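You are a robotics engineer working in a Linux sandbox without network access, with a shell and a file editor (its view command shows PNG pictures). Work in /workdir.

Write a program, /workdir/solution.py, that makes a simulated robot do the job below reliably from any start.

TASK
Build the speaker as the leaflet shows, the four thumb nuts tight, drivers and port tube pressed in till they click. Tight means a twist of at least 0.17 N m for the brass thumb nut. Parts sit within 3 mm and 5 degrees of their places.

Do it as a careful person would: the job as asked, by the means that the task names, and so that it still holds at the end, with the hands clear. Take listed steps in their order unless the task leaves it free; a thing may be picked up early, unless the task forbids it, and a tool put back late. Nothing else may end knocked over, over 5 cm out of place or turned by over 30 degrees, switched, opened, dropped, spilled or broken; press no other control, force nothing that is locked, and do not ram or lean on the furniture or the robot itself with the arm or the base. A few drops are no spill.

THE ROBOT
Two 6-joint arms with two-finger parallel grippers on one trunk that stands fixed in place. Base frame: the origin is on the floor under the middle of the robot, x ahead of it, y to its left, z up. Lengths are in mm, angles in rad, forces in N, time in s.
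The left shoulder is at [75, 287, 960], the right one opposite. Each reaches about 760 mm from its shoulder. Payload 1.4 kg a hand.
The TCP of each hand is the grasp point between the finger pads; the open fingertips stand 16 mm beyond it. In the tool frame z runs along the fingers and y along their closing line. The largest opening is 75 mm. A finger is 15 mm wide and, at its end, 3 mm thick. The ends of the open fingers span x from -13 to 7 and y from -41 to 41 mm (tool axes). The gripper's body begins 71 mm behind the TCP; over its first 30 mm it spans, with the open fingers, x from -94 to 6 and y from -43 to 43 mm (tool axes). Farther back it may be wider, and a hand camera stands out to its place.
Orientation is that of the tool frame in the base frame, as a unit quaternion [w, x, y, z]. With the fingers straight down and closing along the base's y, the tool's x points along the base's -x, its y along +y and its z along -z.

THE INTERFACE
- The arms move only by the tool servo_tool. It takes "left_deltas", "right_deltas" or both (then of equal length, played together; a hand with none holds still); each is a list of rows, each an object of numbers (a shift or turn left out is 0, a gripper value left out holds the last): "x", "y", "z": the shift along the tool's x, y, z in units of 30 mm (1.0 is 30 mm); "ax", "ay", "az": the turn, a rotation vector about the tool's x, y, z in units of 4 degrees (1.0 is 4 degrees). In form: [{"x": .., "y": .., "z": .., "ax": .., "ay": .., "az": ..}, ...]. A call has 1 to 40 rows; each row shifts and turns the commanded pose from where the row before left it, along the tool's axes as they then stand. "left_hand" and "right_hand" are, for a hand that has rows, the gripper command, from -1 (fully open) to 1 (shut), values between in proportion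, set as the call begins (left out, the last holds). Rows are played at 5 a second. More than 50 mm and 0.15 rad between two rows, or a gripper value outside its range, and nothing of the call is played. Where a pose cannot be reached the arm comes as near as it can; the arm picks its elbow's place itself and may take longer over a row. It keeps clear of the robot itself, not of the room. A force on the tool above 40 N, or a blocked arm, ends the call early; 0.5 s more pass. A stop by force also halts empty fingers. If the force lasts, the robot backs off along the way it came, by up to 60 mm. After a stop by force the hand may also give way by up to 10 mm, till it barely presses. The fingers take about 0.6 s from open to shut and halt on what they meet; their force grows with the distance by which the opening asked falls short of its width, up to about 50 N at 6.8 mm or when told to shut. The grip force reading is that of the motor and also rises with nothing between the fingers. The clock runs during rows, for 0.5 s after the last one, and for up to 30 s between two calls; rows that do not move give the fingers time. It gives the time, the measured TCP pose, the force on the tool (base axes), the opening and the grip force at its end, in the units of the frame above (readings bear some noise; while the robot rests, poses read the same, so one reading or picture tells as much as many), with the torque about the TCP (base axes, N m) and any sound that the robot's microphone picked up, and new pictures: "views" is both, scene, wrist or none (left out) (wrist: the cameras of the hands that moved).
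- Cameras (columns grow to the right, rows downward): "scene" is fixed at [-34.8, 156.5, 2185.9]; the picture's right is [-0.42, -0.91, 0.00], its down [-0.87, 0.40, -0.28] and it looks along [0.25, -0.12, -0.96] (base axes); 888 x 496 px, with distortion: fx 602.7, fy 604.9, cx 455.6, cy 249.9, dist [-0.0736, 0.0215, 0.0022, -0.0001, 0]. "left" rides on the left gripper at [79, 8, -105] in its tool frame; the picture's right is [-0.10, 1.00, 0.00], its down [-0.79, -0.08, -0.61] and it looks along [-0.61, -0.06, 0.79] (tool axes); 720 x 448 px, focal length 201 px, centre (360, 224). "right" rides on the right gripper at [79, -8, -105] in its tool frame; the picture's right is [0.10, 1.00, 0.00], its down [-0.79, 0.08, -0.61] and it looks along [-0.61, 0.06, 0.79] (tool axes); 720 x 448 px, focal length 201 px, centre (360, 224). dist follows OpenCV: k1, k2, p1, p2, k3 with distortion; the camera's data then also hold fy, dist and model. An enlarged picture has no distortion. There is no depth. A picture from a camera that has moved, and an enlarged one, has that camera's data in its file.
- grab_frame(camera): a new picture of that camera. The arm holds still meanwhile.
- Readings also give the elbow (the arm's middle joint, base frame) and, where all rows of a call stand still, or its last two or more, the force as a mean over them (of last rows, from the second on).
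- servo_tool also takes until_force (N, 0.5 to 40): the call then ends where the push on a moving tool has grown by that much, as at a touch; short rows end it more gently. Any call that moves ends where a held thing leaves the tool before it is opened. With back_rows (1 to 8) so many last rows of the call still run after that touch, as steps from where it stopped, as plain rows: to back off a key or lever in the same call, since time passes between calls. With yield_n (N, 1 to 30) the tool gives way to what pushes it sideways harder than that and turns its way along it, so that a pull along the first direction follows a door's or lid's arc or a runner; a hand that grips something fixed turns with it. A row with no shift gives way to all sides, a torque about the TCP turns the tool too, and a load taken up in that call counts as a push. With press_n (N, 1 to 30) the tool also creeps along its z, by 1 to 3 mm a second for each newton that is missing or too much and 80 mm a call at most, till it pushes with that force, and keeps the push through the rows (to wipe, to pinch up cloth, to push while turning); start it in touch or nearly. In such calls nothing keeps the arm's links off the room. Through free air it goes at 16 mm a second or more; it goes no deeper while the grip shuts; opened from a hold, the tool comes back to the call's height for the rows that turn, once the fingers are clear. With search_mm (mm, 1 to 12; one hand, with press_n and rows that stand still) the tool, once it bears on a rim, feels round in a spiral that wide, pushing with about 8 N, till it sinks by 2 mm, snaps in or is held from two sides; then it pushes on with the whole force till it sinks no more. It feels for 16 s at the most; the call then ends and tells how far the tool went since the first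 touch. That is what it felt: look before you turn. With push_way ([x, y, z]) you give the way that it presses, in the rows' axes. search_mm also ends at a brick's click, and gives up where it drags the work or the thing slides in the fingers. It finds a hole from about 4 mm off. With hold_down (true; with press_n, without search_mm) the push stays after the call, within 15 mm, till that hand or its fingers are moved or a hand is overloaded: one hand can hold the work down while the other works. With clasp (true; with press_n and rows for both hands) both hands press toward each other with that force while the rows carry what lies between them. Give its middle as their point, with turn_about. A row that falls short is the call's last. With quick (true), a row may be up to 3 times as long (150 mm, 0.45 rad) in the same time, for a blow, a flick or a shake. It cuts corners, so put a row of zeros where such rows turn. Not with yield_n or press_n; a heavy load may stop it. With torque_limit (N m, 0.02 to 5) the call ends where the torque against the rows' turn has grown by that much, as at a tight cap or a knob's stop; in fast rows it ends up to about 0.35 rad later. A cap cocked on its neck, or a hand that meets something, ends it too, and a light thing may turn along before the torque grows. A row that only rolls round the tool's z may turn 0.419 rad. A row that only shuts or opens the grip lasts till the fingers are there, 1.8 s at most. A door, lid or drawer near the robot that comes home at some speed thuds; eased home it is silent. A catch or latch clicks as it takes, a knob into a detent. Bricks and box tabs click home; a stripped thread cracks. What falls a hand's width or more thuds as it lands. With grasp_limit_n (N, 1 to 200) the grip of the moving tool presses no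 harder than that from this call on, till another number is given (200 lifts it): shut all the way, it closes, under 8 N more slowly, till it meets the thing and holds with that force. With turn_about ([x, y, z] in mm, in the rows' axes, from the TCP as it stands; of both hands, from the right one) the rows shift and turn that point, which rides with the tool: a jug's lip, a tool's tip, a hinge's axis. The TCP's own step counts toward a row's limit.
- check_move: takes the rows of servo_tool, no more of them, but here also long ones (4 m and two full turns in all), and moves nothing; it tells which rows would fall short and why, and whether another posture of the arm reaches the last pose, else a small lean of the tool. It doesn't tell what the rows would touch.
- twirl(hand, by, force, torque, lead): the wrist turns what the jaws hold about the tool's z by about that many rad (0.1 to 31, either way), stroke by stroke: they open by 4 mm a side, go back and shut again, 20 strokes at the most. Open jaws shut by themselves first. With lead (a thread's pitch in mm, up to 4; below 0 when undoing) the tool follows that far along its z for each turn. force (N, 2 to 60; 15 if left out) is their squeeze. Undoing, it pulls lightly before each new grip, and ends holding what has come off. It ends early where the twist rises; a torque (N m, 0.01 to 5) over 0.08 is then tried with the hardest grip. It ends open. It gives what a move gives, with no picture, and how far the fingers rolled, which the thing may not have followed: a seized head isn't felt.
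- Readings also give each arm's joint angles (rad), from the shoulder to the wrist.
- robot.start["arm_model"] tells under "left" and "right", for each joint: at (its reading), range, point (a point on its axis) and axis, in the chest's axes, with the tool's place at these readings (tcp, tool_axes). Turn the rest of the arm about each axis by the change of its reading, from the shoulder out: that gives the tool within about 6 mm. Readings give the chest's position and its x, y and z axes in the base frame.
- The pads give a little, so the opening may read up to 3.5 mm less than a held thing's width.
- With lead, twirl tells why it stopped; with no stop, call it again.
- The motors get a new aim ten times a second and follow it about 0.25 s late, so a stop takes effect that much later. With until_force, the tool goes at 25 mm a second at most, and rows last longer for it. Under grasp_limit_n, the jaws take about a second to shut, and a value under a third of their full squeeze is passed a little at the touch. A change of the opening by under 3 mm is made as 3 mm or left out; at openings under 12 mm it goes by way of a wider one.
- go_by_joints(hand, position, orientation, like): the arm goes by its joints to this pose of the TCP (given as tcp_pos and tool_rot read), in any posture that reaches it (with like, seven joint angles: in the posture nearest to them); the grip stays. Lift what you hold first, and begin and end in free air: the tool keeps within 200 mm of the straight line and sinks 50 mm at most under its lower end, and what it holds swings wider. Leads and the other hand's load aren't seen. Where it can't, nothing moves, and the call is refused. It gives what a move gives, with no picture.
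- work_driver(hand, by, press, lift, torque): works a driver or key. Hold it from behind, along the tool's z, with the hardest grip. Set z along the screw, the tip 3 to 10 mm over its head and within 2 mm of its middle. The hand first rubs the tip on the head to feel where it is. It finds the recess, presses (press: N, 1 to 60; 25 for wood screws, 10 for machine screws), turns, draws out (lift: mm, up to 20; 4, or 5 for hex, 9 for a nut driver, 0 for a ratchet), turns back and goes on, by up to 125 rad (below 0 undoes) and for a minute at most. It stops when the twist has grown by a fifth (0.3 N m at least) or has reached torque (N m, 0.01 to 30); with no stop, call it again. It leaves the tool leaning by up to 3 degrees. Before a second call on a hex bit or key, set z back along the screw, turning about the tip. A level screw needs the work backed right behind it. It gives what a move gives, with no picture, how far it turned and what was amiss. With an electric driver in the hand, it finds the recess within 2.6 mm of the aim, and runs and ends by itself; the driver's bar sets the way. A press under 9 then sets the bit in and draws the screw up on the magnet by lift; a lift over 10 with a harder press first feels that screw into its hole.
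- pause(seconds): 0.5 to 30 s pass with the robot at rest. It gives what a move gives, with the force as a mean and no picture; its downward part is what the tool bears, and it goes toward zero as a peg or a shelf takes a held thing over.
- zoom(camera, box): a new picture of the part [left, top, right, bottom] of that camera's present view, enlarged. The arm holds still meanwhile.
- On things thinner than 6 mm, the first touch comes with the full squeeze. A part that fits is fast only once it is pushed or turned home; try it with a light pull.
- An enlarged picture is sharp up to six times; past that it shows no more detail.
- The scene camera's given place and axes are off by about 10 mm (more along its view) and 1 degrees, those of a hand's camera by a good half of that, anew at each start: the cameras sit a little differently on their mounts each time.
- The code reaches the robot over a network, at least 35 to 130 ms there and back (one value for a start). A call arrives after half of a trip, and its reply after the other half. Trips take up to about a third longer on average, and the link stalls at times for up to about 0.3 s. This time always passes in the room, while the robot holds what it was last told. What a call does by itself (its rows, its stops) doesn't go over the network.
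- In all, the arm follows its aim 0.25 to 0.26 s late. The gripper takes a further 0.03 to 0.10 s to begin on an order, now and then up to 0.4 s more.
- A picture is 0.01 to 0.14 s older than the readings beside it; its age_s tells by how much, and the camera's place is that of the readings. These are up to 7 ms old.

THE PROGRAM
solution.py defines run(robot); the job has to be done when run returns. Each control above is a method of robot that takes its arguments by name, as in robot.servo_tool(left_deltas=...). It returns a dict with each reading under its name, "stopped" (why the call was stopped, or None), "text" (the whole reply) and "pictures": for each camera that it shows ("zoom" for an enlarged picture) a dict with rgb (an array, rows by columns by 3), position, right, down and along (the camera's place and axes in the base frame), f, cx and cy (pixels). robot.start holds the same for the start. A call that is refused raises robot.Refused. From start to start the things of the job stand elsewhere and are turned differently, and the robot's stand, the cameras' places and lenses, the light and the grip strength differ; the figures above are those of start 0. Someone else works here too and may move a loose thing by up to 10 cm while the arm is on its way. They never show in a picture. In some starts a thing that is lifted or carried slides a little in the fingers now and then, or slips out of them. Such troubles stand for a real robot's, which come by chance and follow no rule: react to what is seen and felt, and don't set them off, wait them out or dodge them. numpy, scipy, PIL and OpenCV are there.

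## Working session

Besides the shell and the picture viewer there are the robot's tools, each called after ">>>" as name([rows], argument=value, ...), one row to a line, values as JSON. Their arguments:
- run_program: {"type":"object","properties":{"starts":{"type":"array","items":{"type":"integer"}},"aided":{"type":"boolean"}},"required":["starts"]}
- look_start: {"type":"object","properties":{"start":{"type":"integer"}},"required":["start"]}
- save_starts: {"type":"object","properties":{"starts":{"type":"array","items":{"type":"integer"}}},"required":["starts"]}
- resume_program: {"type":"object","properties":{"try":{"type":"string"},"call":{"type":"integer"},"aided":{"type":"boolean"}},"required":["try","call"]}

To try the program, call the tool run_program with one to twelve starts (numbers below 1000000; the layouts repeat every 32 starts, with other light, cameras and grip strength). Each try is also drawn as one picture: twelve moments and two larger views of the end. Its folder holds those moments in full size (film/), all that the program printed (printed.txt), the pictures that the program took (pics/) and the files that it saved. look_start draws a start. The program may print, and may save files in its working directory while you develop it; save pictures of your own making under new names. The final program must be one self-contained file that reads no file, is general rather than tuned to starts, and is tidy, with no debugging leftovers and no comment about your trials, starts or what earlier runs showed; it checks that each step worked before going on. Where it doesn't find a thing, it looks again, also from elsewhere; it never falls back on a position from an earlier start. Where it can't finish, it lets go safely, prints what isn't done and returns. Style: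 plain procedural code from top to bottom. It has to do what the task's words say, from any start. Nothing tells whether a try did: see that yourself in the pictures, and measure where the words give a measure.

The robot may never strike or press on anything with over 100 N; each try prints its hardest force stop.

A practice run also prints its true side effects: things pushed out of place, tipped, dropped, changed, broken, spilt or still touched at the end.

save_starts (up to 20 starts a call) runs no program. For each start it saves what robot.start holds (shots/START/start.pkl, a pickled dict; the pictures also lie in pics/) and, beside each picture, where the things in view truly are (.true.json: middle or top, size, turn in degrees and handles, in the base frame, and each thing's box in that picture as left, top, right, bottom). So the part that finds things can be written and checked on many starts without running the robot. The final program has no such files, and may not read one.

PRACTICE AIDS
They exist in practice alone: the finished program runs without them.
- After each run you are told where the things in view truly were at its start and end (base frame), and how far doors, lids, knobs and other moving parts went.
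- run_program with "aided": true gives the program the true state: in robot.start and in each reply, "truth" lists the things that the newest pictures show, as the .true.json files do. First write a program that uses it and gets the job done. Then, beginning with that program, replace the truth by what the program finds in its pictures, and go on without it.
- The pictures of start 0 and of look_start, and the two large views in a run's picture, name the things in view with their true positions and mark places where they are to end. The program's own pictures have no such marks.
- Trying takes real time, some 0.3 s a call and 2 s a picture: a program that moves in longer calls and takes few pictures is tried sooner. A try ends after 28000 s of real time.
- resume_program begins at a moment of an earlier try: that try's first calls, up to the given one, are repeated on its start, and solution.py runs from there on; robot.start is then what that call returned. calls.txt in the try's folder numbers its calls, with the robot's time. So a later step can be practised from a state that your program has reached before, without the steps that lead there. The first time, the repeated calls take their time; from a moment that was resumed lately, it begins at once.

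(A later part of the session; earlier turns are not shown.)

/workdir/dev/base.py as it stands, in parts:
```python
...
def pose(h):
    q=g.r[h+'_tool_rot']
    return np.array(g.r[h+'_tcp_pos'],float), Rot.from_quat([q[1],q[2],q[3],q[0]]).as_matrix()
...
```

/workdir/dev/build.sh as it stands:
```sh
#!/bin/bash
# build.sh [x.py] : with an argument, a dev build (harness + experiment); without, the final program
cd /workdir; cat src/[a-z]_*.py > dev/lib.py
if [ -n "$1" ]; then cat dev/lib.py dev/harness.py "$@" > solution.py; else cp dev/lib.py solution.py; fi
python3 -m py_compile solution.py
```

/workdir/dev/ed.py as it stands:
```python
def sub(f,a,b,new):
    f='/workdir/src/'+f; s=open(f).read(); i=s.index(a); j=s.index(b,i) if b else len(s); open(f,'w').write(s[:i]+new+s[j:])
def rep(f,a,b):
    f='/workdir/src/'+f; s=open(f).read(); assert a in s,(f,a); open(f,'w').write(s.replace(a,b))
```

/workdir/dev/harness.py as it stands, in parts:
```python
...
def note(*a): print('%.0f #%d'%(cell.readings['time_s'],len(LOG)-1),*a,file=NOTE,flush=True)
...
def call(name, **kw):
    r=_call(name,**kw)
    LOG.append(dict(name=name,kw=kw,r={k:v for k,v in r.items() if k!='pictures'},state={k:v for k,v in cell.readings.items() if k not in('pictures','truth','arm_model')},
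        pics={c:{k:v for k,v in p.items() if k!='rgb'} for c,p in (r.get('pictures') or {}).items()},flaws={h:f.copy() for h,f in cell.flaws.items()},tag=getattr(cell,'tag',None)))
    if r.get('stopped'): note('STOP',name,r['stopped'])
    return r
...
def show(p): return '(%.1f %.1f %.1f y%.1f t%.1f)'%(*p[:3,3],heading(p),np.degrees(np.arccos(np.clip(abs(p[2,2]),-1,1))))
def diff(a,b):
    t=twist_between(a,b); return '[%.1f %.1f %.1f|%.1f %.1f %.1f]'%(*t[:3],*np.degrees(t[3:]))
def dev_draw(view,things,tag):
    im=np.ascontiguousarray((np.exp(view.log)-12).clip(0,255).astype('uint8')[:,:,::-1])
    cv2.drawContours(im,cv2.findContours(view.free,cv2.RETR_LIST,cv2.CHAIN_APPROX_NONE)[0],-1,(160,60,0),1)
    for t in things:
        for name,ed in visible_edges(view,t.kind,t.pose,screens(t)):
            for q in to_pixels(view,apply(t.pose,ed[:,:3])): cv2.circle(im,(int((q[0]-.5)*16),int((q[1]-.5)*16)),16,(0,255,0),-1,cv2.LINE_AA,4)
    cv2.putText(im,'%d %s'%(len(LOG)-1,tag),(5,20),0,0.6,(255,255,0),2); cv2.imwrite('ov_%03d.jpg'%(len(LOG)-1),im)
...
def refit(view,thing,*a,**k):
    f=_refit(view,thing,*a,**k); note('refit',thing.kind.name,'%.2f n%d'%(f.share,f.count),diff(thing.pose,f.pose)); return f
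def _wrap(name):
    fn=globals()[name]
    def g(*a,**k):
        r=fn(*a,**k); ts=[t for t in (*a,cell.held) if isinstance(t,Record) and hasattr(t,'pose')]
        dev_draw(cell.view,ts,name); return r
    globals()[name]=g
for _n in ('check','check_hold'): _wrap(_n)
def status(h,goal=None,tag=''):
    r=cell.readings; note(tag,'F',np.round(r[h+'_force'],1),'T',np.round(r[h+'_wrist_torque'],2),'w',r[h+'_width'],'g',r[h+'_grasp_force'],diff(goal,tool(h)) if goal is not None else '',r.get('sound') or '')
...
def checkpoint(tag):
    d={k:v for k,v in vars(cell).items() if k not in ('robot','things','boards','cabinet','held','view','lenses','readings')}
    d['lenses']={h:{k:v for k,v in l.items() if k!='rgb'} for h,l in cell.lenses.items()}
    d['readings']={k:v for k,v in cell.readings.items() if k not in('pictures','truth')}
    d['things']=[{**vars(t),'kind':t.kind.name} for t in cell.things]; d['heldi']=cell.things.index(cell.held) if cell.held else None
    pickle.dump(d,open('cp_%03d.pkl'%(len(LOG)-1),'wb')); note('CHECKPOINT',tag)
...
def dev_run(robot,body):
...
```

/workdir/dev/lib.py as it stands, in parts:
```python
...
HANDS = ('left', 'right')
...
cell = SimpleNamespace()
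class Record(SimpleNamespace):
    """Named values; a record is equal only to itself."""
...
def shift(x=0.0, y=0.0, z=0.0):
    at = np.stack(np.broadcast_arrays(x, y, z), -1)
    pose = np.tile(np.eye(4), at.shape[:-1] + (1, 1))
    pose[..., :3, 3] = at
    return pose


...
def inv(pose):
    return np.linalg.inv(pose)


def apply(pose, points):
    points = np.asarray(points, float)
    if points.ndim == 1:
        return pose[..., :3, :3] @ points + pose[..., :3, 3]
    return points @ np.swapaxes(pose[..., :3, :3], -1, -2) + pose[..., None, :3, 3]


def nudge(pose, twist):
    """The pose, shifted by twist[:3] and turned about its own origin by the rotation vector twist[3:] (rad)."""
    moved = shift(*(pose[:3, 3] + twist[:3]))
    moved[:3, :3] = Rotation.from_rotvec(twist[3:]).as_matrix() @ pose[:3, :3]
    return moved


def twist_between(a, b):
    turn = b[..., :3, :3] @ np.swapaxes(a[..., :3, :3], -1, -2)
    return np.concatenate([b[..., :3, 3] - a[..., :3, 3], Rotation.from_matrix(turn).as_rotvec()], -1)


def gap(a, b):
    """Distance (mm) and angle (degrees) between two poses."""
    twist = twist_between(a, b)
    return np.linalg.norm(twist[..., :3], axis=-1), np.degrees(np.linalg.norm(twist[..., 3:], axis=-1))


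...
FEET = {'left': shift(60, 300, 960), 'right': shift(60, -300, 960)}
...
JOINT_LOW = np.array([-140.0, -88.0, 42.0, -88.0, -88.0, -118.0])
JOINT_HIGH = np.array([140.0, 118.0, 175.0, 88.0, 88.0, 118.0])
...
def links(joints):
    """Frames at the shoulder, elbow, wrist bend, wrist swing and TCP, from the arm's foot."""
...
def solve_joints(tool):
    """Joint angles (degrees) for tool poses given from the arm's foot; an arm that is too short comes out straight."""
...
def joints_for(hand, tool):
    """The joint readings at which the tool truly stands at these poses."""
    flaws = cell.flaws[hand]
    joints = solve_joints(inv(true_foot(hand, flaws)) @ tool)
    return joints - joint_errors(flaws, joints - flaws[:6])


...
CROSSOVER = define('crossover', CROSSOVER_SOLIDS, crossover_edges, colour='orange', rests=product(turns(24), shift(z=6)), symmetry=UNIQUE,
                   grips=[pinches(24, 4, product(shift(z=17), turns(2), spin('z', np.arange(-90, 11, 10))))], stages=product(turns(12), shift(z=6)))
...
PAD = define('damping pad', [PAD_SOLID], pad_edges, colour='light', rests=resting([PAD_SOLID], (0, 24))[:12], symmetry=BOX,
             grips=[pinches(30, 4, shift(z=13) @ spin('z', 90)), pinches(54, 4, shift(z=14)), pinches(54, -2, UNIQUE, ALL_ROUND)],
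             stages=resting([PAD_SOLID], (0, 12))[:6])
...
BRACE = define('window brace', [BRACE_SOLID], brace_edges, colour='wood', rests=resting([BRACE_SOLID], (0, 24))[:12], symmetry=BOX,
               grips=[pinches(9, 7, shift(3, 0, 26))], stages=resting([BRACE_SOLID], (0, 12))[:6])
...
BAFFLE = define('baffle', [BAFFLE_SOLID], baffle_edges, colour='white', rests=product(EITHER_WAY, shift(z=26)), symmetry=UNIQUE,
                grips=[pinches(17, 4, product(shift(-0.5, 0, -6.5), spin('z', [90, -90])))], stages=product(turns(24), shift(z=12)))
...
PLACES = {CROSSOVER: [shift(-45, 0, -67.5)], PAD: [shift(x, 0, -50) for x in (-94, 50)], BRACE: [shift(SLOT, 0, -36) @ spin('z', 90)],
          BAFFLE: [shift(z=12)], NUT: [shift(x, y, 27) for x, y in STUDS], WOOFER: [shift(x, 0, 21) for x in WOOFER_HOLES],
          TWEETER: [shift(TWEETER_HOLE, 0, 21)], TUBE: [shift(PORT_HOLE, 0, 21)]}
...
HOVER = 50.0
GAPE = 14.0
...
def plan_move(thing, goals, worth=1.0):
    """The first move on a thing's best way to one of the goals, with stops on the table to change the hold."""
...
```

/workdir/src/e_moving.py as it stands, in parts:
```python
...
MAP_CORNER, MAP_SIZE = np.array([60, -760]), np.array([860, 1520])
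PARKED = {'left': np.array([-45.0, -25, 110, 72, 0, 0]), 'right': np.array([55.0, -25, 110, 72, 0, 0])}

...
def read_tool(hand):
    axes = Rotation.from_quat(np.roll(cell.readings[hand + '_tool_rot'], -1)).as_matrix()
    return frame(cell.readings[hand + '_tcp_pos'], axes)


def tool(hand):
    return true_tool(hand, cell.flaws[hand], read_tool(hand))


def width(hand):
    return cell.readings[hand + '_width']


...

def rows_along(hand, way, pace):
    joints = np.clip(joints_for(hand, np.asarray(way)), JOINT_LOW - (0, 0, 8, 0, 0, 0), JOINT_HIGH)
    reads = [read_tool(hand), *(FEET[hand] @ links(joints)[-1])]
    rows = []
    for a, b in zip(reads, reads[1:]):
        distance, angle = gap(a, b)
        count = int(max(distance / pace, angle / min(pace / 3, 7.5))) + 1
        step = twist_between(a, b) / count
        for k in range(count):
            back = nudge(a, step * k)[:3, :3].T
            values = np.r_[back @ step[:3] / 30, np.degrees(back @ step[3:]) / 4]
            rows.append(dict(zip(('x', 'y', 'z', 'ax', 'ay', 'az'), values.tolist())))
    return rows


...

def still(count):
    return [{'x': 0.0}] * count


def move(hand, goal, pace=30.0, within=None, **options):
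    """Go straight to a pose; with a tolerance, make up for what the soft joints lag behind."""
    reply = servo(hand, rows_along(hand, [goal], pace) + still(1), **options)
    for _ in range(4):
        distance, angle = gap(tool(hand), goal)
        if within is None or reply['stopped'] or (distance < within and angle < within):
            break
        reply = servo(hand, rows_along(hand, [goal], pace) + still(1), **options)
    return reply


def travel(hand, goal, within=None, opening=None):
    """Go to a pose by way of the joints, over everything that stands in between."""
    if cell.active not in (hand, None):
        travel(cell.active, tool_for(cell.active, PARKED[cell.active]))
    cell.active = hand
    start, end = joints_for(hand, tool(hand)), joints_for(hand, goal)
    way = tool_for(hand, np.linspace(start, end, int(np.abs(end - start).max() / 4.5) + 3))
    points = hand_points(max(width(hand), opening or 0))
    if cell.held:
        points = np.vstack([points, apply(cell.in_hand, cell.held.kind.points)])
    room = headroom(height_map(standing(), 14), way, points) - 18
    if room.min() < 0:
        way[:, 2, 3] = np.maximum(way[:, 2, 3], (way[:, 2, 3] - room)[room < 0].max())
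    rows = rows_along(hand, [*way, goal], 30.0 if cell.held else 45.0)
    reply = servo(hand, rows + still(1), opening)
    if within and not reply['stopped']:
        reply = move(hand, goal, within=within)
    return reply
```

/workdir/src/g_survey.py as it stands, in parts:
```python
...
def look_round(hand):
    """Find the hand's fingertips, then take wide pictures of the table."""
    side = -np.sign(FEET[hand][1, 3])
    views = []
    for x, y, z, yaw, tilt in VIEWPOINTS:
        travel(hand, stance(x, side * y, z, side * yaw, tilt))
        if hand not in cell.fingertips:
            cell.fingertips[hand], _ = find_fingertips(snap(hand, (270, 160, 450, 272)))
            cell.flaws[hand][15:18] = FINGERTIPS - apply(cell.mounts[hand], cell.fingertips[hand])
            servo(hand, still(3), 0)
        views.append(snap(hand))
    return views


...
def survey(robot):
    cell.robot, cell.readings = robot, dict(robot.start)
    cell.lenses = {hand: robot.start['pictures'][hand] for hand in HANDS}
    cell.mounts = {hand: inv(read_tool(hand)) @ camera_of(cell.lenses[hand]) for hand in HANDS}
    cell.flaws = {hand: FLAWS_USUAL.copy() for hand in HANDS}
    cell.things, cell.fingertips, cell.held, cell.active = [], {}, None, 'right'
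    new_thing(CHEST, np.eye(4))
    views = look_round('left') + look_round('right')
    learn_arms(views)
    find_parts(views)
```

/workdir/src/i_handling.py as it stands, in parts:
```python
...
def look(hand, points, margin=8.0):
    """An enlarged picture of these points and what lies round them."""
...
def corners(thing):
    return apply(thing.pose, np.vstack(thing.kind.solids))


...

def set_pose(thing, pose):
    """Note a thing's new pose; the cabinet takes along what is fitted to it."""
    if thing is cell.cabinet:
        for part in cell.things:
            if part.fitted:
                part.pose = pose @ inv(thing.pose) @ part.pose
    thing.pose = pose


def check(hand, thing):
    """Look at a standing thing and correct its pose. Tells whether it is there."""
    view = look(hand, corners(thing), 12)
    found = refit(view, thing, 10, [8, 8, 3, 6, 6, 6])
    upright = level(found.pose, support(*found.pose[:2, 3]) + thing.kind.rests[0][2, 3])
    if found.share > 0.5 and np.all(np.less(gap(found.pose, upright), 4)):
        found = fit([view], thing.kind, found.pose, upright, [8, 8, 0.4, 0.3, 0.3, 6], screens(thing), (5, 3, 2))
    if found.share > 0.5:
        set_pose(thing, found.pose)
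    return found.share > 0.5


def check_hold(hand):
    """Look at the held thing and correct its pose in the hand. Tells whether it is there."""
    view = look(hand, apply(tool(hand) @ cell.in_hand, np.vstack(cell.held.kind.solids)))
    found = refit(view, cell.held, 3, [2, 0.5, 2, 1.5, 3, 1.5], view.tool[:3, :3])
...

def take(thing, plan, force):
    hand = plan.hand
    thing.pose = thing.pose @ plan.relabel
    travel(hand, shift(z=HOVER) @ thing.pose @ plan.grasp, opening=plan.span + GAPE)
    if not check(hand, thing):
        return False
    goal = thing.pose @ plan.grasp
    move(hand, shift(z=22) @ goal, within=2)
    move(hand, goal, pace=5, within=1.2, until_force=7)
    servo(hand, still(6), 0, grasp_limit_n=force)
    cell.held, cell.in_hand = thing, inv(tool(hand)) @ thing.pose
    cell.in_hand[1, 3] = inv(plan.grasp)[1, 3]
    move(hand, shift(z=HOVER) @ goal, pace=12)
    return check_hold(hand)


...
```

View /workdir/dev/a.png

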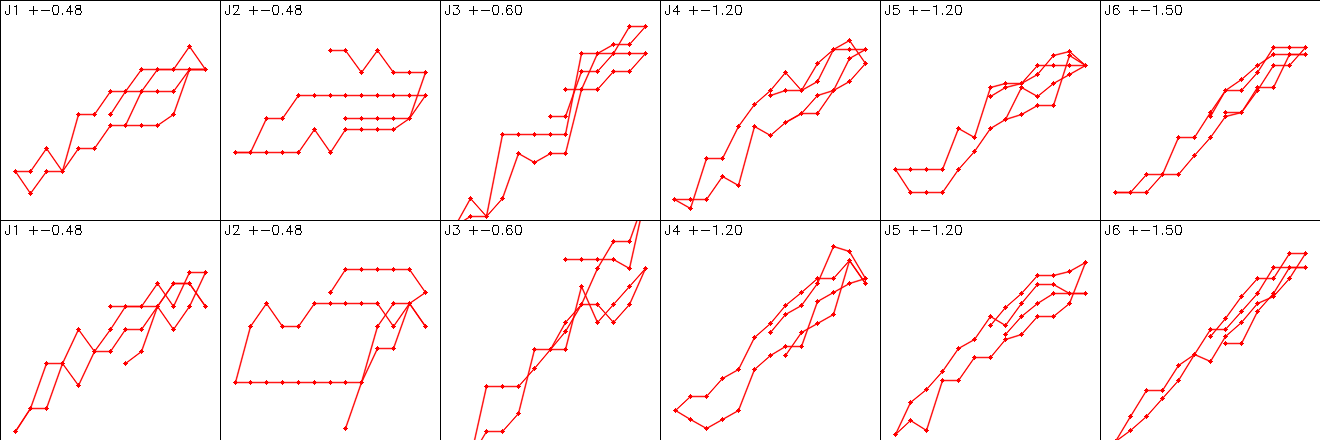

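```bash
cd /workdir/dev && python3 - <<'E'
from ed import *
sub('e_moving.py','def rows_along','def travel','''def still(count):
    return [{'x': 0.0}] * count


def aims_for(hand, way, extra=0.0):
    """The commands that bring the tool to these poses, given how far the soft joints lagged last."""
    joints = joints_for(hand, np.asarray(way)) + cell.lags[hand] + extra
    return FEET[hand] @ links(np.clip(joints, JOINT_LOW - (0, 0, 10, 0, 0, 0), JOINT_HIGH))[-1]


def servo(hand, aims, pace=30.0, opening=None, rest=1, **options):
    """Play the way through these commanded poses, at most that many mm a row."""
    rows, last = [], cell.aims[hand]
    for aim in aims:
        distance, angle = gap(last, aim)
        count = int(max(distance / pace, angle / min(pace / 2, 7.5))) + 1
        step = twist_between(last, aim) / count
        for k in range(count):
            back = nudge(last, step * k)[:3, :3].T
            values = np.r_[back @ step[:3] / 30, np.degrees(back @ step[3:]) / 4]
            rows.append(dict(zip(('x', 'y', 'z', 'ax', 'ay', 'az'), values.tolist())))
        last = aim
    rows += still(rest)
    if opening is not None:
        options[hand + '_hand'] = float(np.clip(1 - opening / 37.5, -1, 1))
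    for first in range(0, len(rows), 40):
        reply = call('servo_tool', **{hand + '_deltas': rows[first:first + 40]}, **options)
        if reply['stopped']:
            last = read_tool(hand)
            break
    cell.aims[hand] = last
    return reply


def grip(hand, opening, force=200):
    return servo(hand, [], opening=opening, rest=3 if force > 50 else 5, grasp_limit_n=force)


def note_lag(hand):
    aim, read = (solve_joints(inv(FEET[hand]) @ pose) for pose in (cell.aims[hand], read_tool(hand)))
    cell.lags[hand] = aim - read


def push(hand, *way, pace=5.0, **options):
    """Go through these poses, where the tool may meet something."""
    return servo(hand, aims_for(hand, way), pace, **options)


def move(hand, *way, pace=20.0, **options):
    """Go through these poses in free air."""
    reply = push(hand, *way, pace=pace, **options)
    if not reply['stopped']:
        note_lag(hand)
    return reply


def settle(hand, goal, drop=7.0):
    """Come to a pose from above and from one side, so that each joint's play is taken up the same way every time."""
    above = shift(z=drop) @ goal
    reply = servo(hand, [*aims_for(hand, [above], SWING), *aims_for(hand, [above, shift(z=drop / 2) @ goal, goal])], 10.0)
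    if not reply['stopped']:
        note_lag(hand)


''')
rep('e_moving.py',"PARKED = {","SWING = np.array([0.45, 0.0, 0.0, 0.0, -0.5, 0.6])\nPARKED = {")
rep('e_moving.py',"def travel(hand, goal, within=None, opening=None)","def travel(hand, goal, opening=None)")
sub('e_moving.py',"    rows = rows_along(hand, [*way","\n\n\n","    return move(hand, *way, goal, pace=30.0 if cell.held else 45.0, opening=opening)")
rep('g_survey.py',"servo(hand, still(3), 0)","grip(hand, 0)")
rep('g_survey.py',"    cell.things, cell.fingertips,","    cell.aims = {hand: read_tool(hand) for hand in HANDS}\n    cell.lags = {hand: np.zeros(6) for hand in HANDS}\n    cell.things, cell.fingertips,")
sub('i_handling.py',"def set_pose","def check(",'''def set_pose(thing, pose):
    """Note a thing's new pose."""
    thing.pose = pose


def landmark():
    """The part of the speaker that shows best where it stands."""
    return next((thing for thing in cell.things if thing.kind is BAFFLE and thing.fitted), cell.cabinet)


def check_speaker(hand, span=3):
    """Look at the speaker and correct the poses of all its parts. Tells whether it is there."""
    mark = landmark()
    view = look(hand, corners(mark))
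    found = refit(view, mark, span, [span, span, 1.5, 0.4, 0.4, span / 2])
    if found.share > 0.5:
        change = found.pose @ inv(mark.pose)
        for thing in cell.things:
            if thing.fitted or thing is cell.cabinet:
                thing.pose = change @ thing.pose
    return found.share > 0.5


''')
sub('i_handling.py',"def take(",None,'''def take(thing, plan, force=200):
    hand = plan.hand
    thing.pose = thing.pose @ plan.relabel
    travel(hand, shift(z=HOVER) @ thing.pose @ plan.grasp, opening=plan.span + GAPE)
    if not check(hand, thing):
        return False
    goal = thing.pose @ plan.grasp
    settle(hand, shift(z=HOVER - 15) @ goal)
    push(hand, goal, pace=8)
    grip(hand, 0, force)
    cell.held, cell.in_hand = thing, inv(tool(hand)) @ thing.pose
    cell.in_hand[1, 3] = inv(plan.grasp)[1, 3]
    move(hand, shift(z=HOVER) @ goal, pace=12)
    return check_hold(hand)


def let_go(hand, opening, rise=HOVER):
    here = tool(hand)
    push(hand, here)
    grip(hand, opening)
    cell.held.pose, cell.held = here @ cell.in_hand, None
    move(hand, shift(z=rise) @ here, pace=12)


def over(place, height, aside=(0, 0)):
    """The tool's pose that holds the part that high over its place in the cabinet."""
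    return cell.cabinet.pose @ shift(*aside, height) @ place @ inv(cell.in_hand)


def off_place(hand, place):
    """How far the held part is from its place: sideways at its worst point, and in height."""
    points = np.vstack(cell.held.kind.solids)
    off = apply(inv(cell.cabinet.pose) @ tool(hand) @ cell.in_hand, points) - apply(place, points)
    return np.linalg.norm(off[:, :2], axis=1).max(), off[:, 2].mean()


def line_up(hand, place, height, within):
    for _ in range(5):
        settle(hand, over(place, height))
        check_speaker(hand)
        if off_place(hand, place)[0] < within:
            break


''')
rep('../dev/harness.py',"for _n in ('check','check_hold'): _wrap(_n)","for _n in ('check','check_hold','check_speaker'): _wrap(_n)")
rep('../dev/harness.py',"ts=[t for t in (*a,cell.held) if","ts=[t for t in (*a,cell.held,landmark() if name=='check_speaker' else None) if")
rep('../dev/harness.py',"def status(","""_off=off_place
def off_place(h,place):
    r=_off(h,place); note('off %.1f %.1f'%r,diff(place,inv(cell.cabinet.pose)@tool(h)@cell.in_hand),'lag',cell.lags[h],'F',np.round(cell.readings[h+'_force']),'w',width(h)); return r
def status(""")
E
cat > x2.py <<'E'
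def put(kind,place,force,clear,entry,within=0.6,n=1):
    c=cell.cabinet; t=[t for t in cell.things if t.kind is kind and not t.fitted][0]
    p=plan_move(t,(c.pose@place)[None]); h=p.hand; note('PLAN',kind.name,h,p.span,'%.2f'%p.merit,p.final,show(p.goal@p.grasp))
    place=inv(c.pose)@p.goal
    ok=take(t,p,force); status(h,tag='taken %s'%ok); note('inhand',diff(inv(p.grasp),cell.in_hand))
    travel(h,over(place,clear+20)); check_speaker(h,8)
    settle(h,over(place,clear+5))
    if clear>entry+10: move(h,over(place,entry+12),pace=8)
    check_hold(h); checkpoint('before '+kind.name)
    for k in range(6):
        line_up(h,place,entry+2.5,within)
        push(h,over(place,entry-5),pace=2.5); z=off_place(h,place)[1]
        if z<entry-2.5: note('IN'); break
    push(h,over(place,-3),pace=4); off_place(h,place); check_hold(h)
    let_go(h,p.span+4,clear+10); t.pose=c.pose@place; t.fitted=True; check_speaker(h)
    v=look(h,corners(t)); f=refit(v,t,4,[4,4,4,4,4,4]); dev_draw(v,[Record(kind=kind,pose=f.pose)],'final'); checkpoint('done '+kind.name)
def body():
    put(CROSSOVER,PLACES[CROSSOVER][0],200,72,13)
    for pl in PLACES[PAD]: put(PAD,pl,8,72,10,1.5)
    put(BRACE,PLACES[BRACE][0],200,72,68)
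    put(BAFFLE,PLACES[BAFFLE][0],200,28,24.5,0.8)
def run(robot): dev_run(robot,body)
E
./build.sh dev/x2.py
```

```text
(no output)
```

>>> run_program(starts=[17])

```text
start 17: the program ran to its end; ended at 157 s after 79 calls; force stops 0; side effects: none; picture: runs/017_start17/film.png
truly, at the start (base frame, mm): speaker cabinet middle [379.0, -23.0, 794.0], turned -79.0 degrees; crossover middle [402.0, 231.0, 768.0], turned -119.0 degrees; window brace middle [401.0, 381.0, 782.0], turned -90.0 degrees; damping pad middle [320.0, 309.0, 768.0], turned -102.0 degrees; damping pad middle [320.0, 236.0, 768.0], turned 0.0 degrees; speaker baffle middle [518.0, 295.0, 768.0], turned -90.0 degrees; woofer middle [554.0, -257.0, 768.0], turned 34.0 degrees; woofer middle [505.0, -367.0, 768.0], turned -102.0 degrees; tweeter middle [456.0, -297.0, 761.0], turned -86.0 degrees; port tube middle [358.0, -393.0, 765.0], turned -8.0 degrees; brass thumb nut middle [533.0, -150.0, 747.0], turned 40.0 degrees; brass thumb nut middle [367.0, -278.0, 755.0], turned -13.0 degrees; brass thumb nut middle [300.0, -290.0, 755.0], turned 170.0 degrees; brass thumb nut middle [574.0, -443.0, 755.0], turned 83.0 degrees; cabinet parts board middle [430.0, 295.0, 753.0], turned -90.0 degrees; purple plug middle [552.0, 464.0, 747.0], turned -90.0 degrees
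truly, at the end (base frame, mm): speaker cabinet middle [379.0, -23.0, 794.0], turned -79.0 degrees; crossover middle [371.0, 12.0, 769.0], turned -78.0 degrees; window brace middle [401.0, 381.0, 782.0], turned -90.0 degrees; damping pad middle [261.0, -52.0, 760.0], turned 179.0 degrees; damping pad middle [320.0, 236.0, 768.0], turned 0.0 degrees; speaker baffle middle [518.0, 295.0, 768.0], turned -90.0 degrees; woofer middle [554.0, -257.0, 768.0], turned 34.0 degrees; woofer middle [505.0, -367.0, 768.0], turned -102.0 degrees; tweeter middle [456.0, -297.0, 761.0], turned -86.0 degrees; port tube middle [358.0, -393.0, 765.0], turned -8.0 degrees; brass thumb nut middle [533.0, -150.0, 747.0], turned 40.0 degrees; brass thumb nut middle [367.0, -278.0, 755.0], turned -13.0 degrees; brass thumb nut middle [300.0, -290.0, 755.0], turned 170.0 degrees; brass thumb nut middle [574.0, -443.0, 755.0], turned 83.0 degrees; driver parts board middle [445.0, -362.0, 746.0], turned -90.0 degrees; cabinet parts board middle [430.0, 295.0, 753.0], turned -90.0 degrees
Traceback (most recent call last):
  File "solution.py", line 1279, in dev_run
    body()
    ~~~~^^
  File "solution.py", line 1300, in body
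    for pl in PLACES[PAD]: put(PAD,pl,8,72,10,1.5)
                           ~~~^^^^^^^^^^^^^^^^^^^^
  File "solution.py", line 1283, in put
    c=cell.cabinet; t=[t for t in cell.things if t.kind is kind and not t.fitted][0]
                      ~~~~~~~~~~~~~~~~~~~~~~~~~~~~~~~~~~~~~~~~~~~~~~~~~~~~~~~~~~~^^^
IndexError: list index out of range
```

```bash
cd /workdir && wc -l src/* dev/*.py dev/*.sh && cat src/a_geometry.py src/b_kinematics.py
```

```text
   100 src/a_geometry.py
    84 src/b_kinematics.py
   112 src/c_shapes.py
   183 src/d_kinds.py
   136 src/e_moving.py
   150 src/f_seeing.py
   243 src/g_survey.py
    90 src/h_planning.py
   118 src/i_handling.py
    73 dev/ba.py
    56 dev/base.py
    21 dev/cal1.py
    59 dev/cal2.py
     6 dev/cal3.py
    12 dev/cmdtrack.py
   195 dev/core.py
    34 dev/e1.py
    33 dev/e2.py
    20 dev/e3.py
    28 dev/e4.py
    19 dev/e5.py
     4 dev/ed.py
    40 dev/fitcab.py
    65 dev/harness.py
  1216 dev/lib.py
    22 dev/meas1.py
     8 dev/mont.py
     6 dev/ov.py
    23 dev/plansim.py
    72 dev/rp.py
    17 dev/runs.py
     9 dev/sheet.py
    10 dev/t.py
    49 dev/tools.py
    22 dev/truth.py
    19 dev/x1.py
    22 dev/x2.py
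    13 dev/x3.py
    15 dev/x4.py
    15 dev/x5.py
     5 dev/build.sh
     2 dev/mk.sh
     4 dev/res.sh
  3430 total
"""Builds the speaker kit. Lengths are in mm; a pose is a 4 x 4 matrix in the base frame."""
from types import SimpleNamespace

import cv2
import numpy as np
from scipy import ndimage
from scipy.optimize import least_squares
from scipy.spatial import ConvexHull
from scipy.spatial.transform import Rotation

HANDS = ('left', 'right')
TABLE = 740.0
UP = np.array([0.0, 0.0, 1.0])

cell = SimpleNamespace()


class Record(SimpleNamespace):
    """Named values; a record is equal only to itself."""
    __eq__, __ne__, __hash__ = object.__eq__, object.__ne__, object.__hash__


class Trouble(Exception):
    """A step did not work."""


# ---------------------------------------------------------------- geometry

def unit(v):
    v = np.asarray(v, float)
    return v / np.maximum(np.linalg.norm(v, axis=-1, keepdims=True), 1e-9)


def shift(x=0.0, y=0.0, z=0.0):
    at = np.stack(np.broadcast_arrays(x, y, z), -1)
    pose = np.tile(np.eye(4), at.shape[:-1] + (1, 1))
    pose[..., :3, 3] = at
    return pose


def spin(axis, degrees):
    angle = np.radians(degrees)
    i, j = {'x': (1, 2), 'y': (2, 0), 'z': (0, 1)}[axis]
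    pose = np.tile(np.eye(4), np.shape(angle) + (1, 1))
    pose[..., i, i] = pose[..., j, j] = np.cos(angle)
    pose[..., j, i], pose[..., i, j] = np.sin(angle), -np.sin(angle)
    return pose


def frame(at, axes):
    pose = shift(*at)
    pose[:3, :3] = Rotation.from_matrix(axes).as_matrix()
    return pose


def inv(pose):
    return np.linalg.inv(pose)


def apply(pose, points):
    points = np.asarray(points, float)
    if points.ndim == 1:
        return pose[..., :3, :3] @ points + pose[..., :3, 3]
    return points @ np.swapaxes(pose[..., :3, :3], -1, -2) + pose[..., None, :3, 3]


def nudge(pose, twist):
    """The pose, shifted by twist[:3] and turned about its own origin by the rotation vector twist[3:] (rad)."""
    moved = shift(*(pose[:3, 3] + twist[:3]))
    moved[:3, :3] = Rotation.from_rotvec(twist[3:]).as_matrix() @ pose[:3, :3]
    return moved


def twist_between(a, b):
    turn = b[..., :3, :3] @ np.swapaxes(a[..., :3, :3], -1, -2)
    return np.concatenate([b[..., :3, 3] - a[..., :3, 3], Rotation.from_matrix(turn).as_rotvec()], -1)


def gap(a, b):
    """Distance (mm) and angle (degrees) between two poses."""
    twist = twist_between(a, b)
    return np.linalg.norm(twist[..., :3], axis=-1), np.degrees(np.linalg.norm(twist[..., 3:], axis=-1))


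def heading(pose):
    return np.degrees(np.arctan2(pose[..., 1, 0], pose[..., 0, 0]))


def level(pose, z):
    return shift(*pose[:2, 3], z) @ spin('z', heading(pose))


def product(*families):
    """Every product of one pose from each family."""
    poses = np.eye(4)[None]
    for family in families:
        poses = (poses[:, None] @ np.reshape(family, (-1, 4, 4))).reshape(-1, 4, 4)
    return poses


# ---------------------------------------------------------------- the arms

FEET = {'left': shift(60, 300, 960), 'right': shift(60, -300, 960)}
UPPER_ARM, FOREARM, CRANK, WRIST = 264.0, 252.3, 13.75, 74.0
WRIST_TO_TCP = np.array([44.3, 0.0, 166.3])
JOINT_LOW = np.array([-140.0, -88.0, 42.0, -88.0, -88.0, -118.0])
JOINT_HIGH = np.array([140.0, 118.0, 175.0, 88.0, 88.0, 118.0])

# What the readings do not know: 6 joint offsets (degrees), the sag of 4 joints (degrees per metre of lever),
# the foot's shift and lean, and the camera's shift and turn on its mount.
FLAWS_USUAL = np.r_[np.zeros(6), 2.5, -3.0, 12.5, 13.0, np.zeros(11)]
FLAWS_SPREAD = np.r_[np.full(6, 2.5), 2.0, 2.0, 2.5, 2.5, 4.0, 4.0, 4.0, 0.5, 0.5, 4.0, 4.0, 8.0, 0.5, 0.5, 0.5]


def links(joints):
    """Frames at the shoulder, elbow, wrist bend, wrist swing and TCP, from the arm's foot."""
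    q = np.moveaxis(joints, -1, 0)
    shoulder = spin('z', -q[0]) @ shift(20) @ spin('y', q[1])
    elbow = shoulder @ shift(z=UPPER_ARM) @ spin('y', q[2] - CRANK)
    bend = elbow @ shift(z=FOREARM) @ spin('y', q[3] + CRANK)
    swing = bend @ shift(z=WRIST) @ spin('x', -q[4])
    return shoulder, elbow, bend, swing, swing @ spin('z', -q[5]) @ shift(*WRIST_TO_TCP)


def solve_joints(tool):
    """Joint angles (degrees) for tool poses given from the arm's foot; an arm that is too short comes out straight."""
    wrist = apply(tool, -WRIST_TO_TCP)
    azimuth = np.degrees(np.arctan2(wrist[..., 1], wrist[..., 0]))
    axes = spin('z', -azimuth) @ tool
    pitch = np.arctan2(axes[..., 0, 2], axes[..., 2, 2]) % (2 * np.pi)
    out = np.hypot(wrist[..., 0], wrist[..., 1]) - 20 - WRIST * np.sin(pitch)
    up = wrist[..., 2] - WRIST * np.cos(pitch)
    fold = np.arccos(np.clip((out ** 2 + up ** 2 - UPPER_ARM ** 2 - FOREARM ** 2) / (2 * UPPER_ARM * FOREARM), -1, 1))
    lean = np.arctan2(out, up) - np.arctan2(FOREARM * np.sin(fold), UPPER_ARM + FOREARM * np.cos(fold))
    swing, roll = np.arcsin(np.clip(axes[..., 1, 2], -1, 1)), -np.arctan2(axes[..., 1, 0], axes[..., 1, 1])
    joints = np.degrees(np.stack([np.radians(-azimuth), lean, fold, pitch - lean - fold, swing, roll], -1))
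    return joints + (0, 0, CRANK, -CRANK, 0, 0)


def joint_errors(flaws, joints):
    *hinges, tool = links(joints)
    weight_at = apply(tool, np.array([-44.0, 0.0, -110.0]))
    axes = [hinge[..., :3, 1] for hinge in hinges[:3]] + [-hinges[3][..., :3, 0]]
    errors = np.zeros(np.shape(joints)) + flaws[:6]
    for j, (hinge, axis) in enumerate(zip(hinges, axes)):
        errors[..., j + 1] += flaws[6 + j] * np.cross(axis, hinge[..., :3, 3] - weight_at)[..., 2] / 1000
    return errors


def true_foot(hand, flaws):
    return nudge(FEET[hand], np.r_[flaws[10:13], np.radians(flaws[13:15]), 0])


def true_tool(hand, flaws, read):
    joints = solve_joints(inv(FEET[hand]) @ read)
    return true_foot(hand, flaws) @ links(joints + joint_errors(flaws, joints))[-1]


def true_mount(hand, flaws):
    return nudge(cell.mounts[hand], np.r_[flaws[15:18], np.radians(flaws[18:])])


def true_camera(hand, flaws, told):
    return true_tool(hand, flaws, told @ inv(cell.mounts[hand])) @ true_mount(hand, flaws)


def joints_for(hand, tool):
    """The joint readings at which the tool truly stands at these poses."""
    flaws = cell.flaws[hand]
    joints = solve_joints(inv(true_foot(hand, flaws)) @ tool)
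    return joints - joint_errors(flaws, joints - flaws[:6])


def tool_for(hand, joints):
    flaws = cell.flaws[hand]
    return true_foot(hand, flaws) @ links(joints + joint_errors(flaws, joints))[-1]


def leeway(hand, tool):
    """Degrees between the joints and their nearest stop at these poses."""
    joints = joints_for(hand, tool)
    return np.minimum(joints - JOINT_LOW, JOINT_HIGH - joints).min(-1)
```

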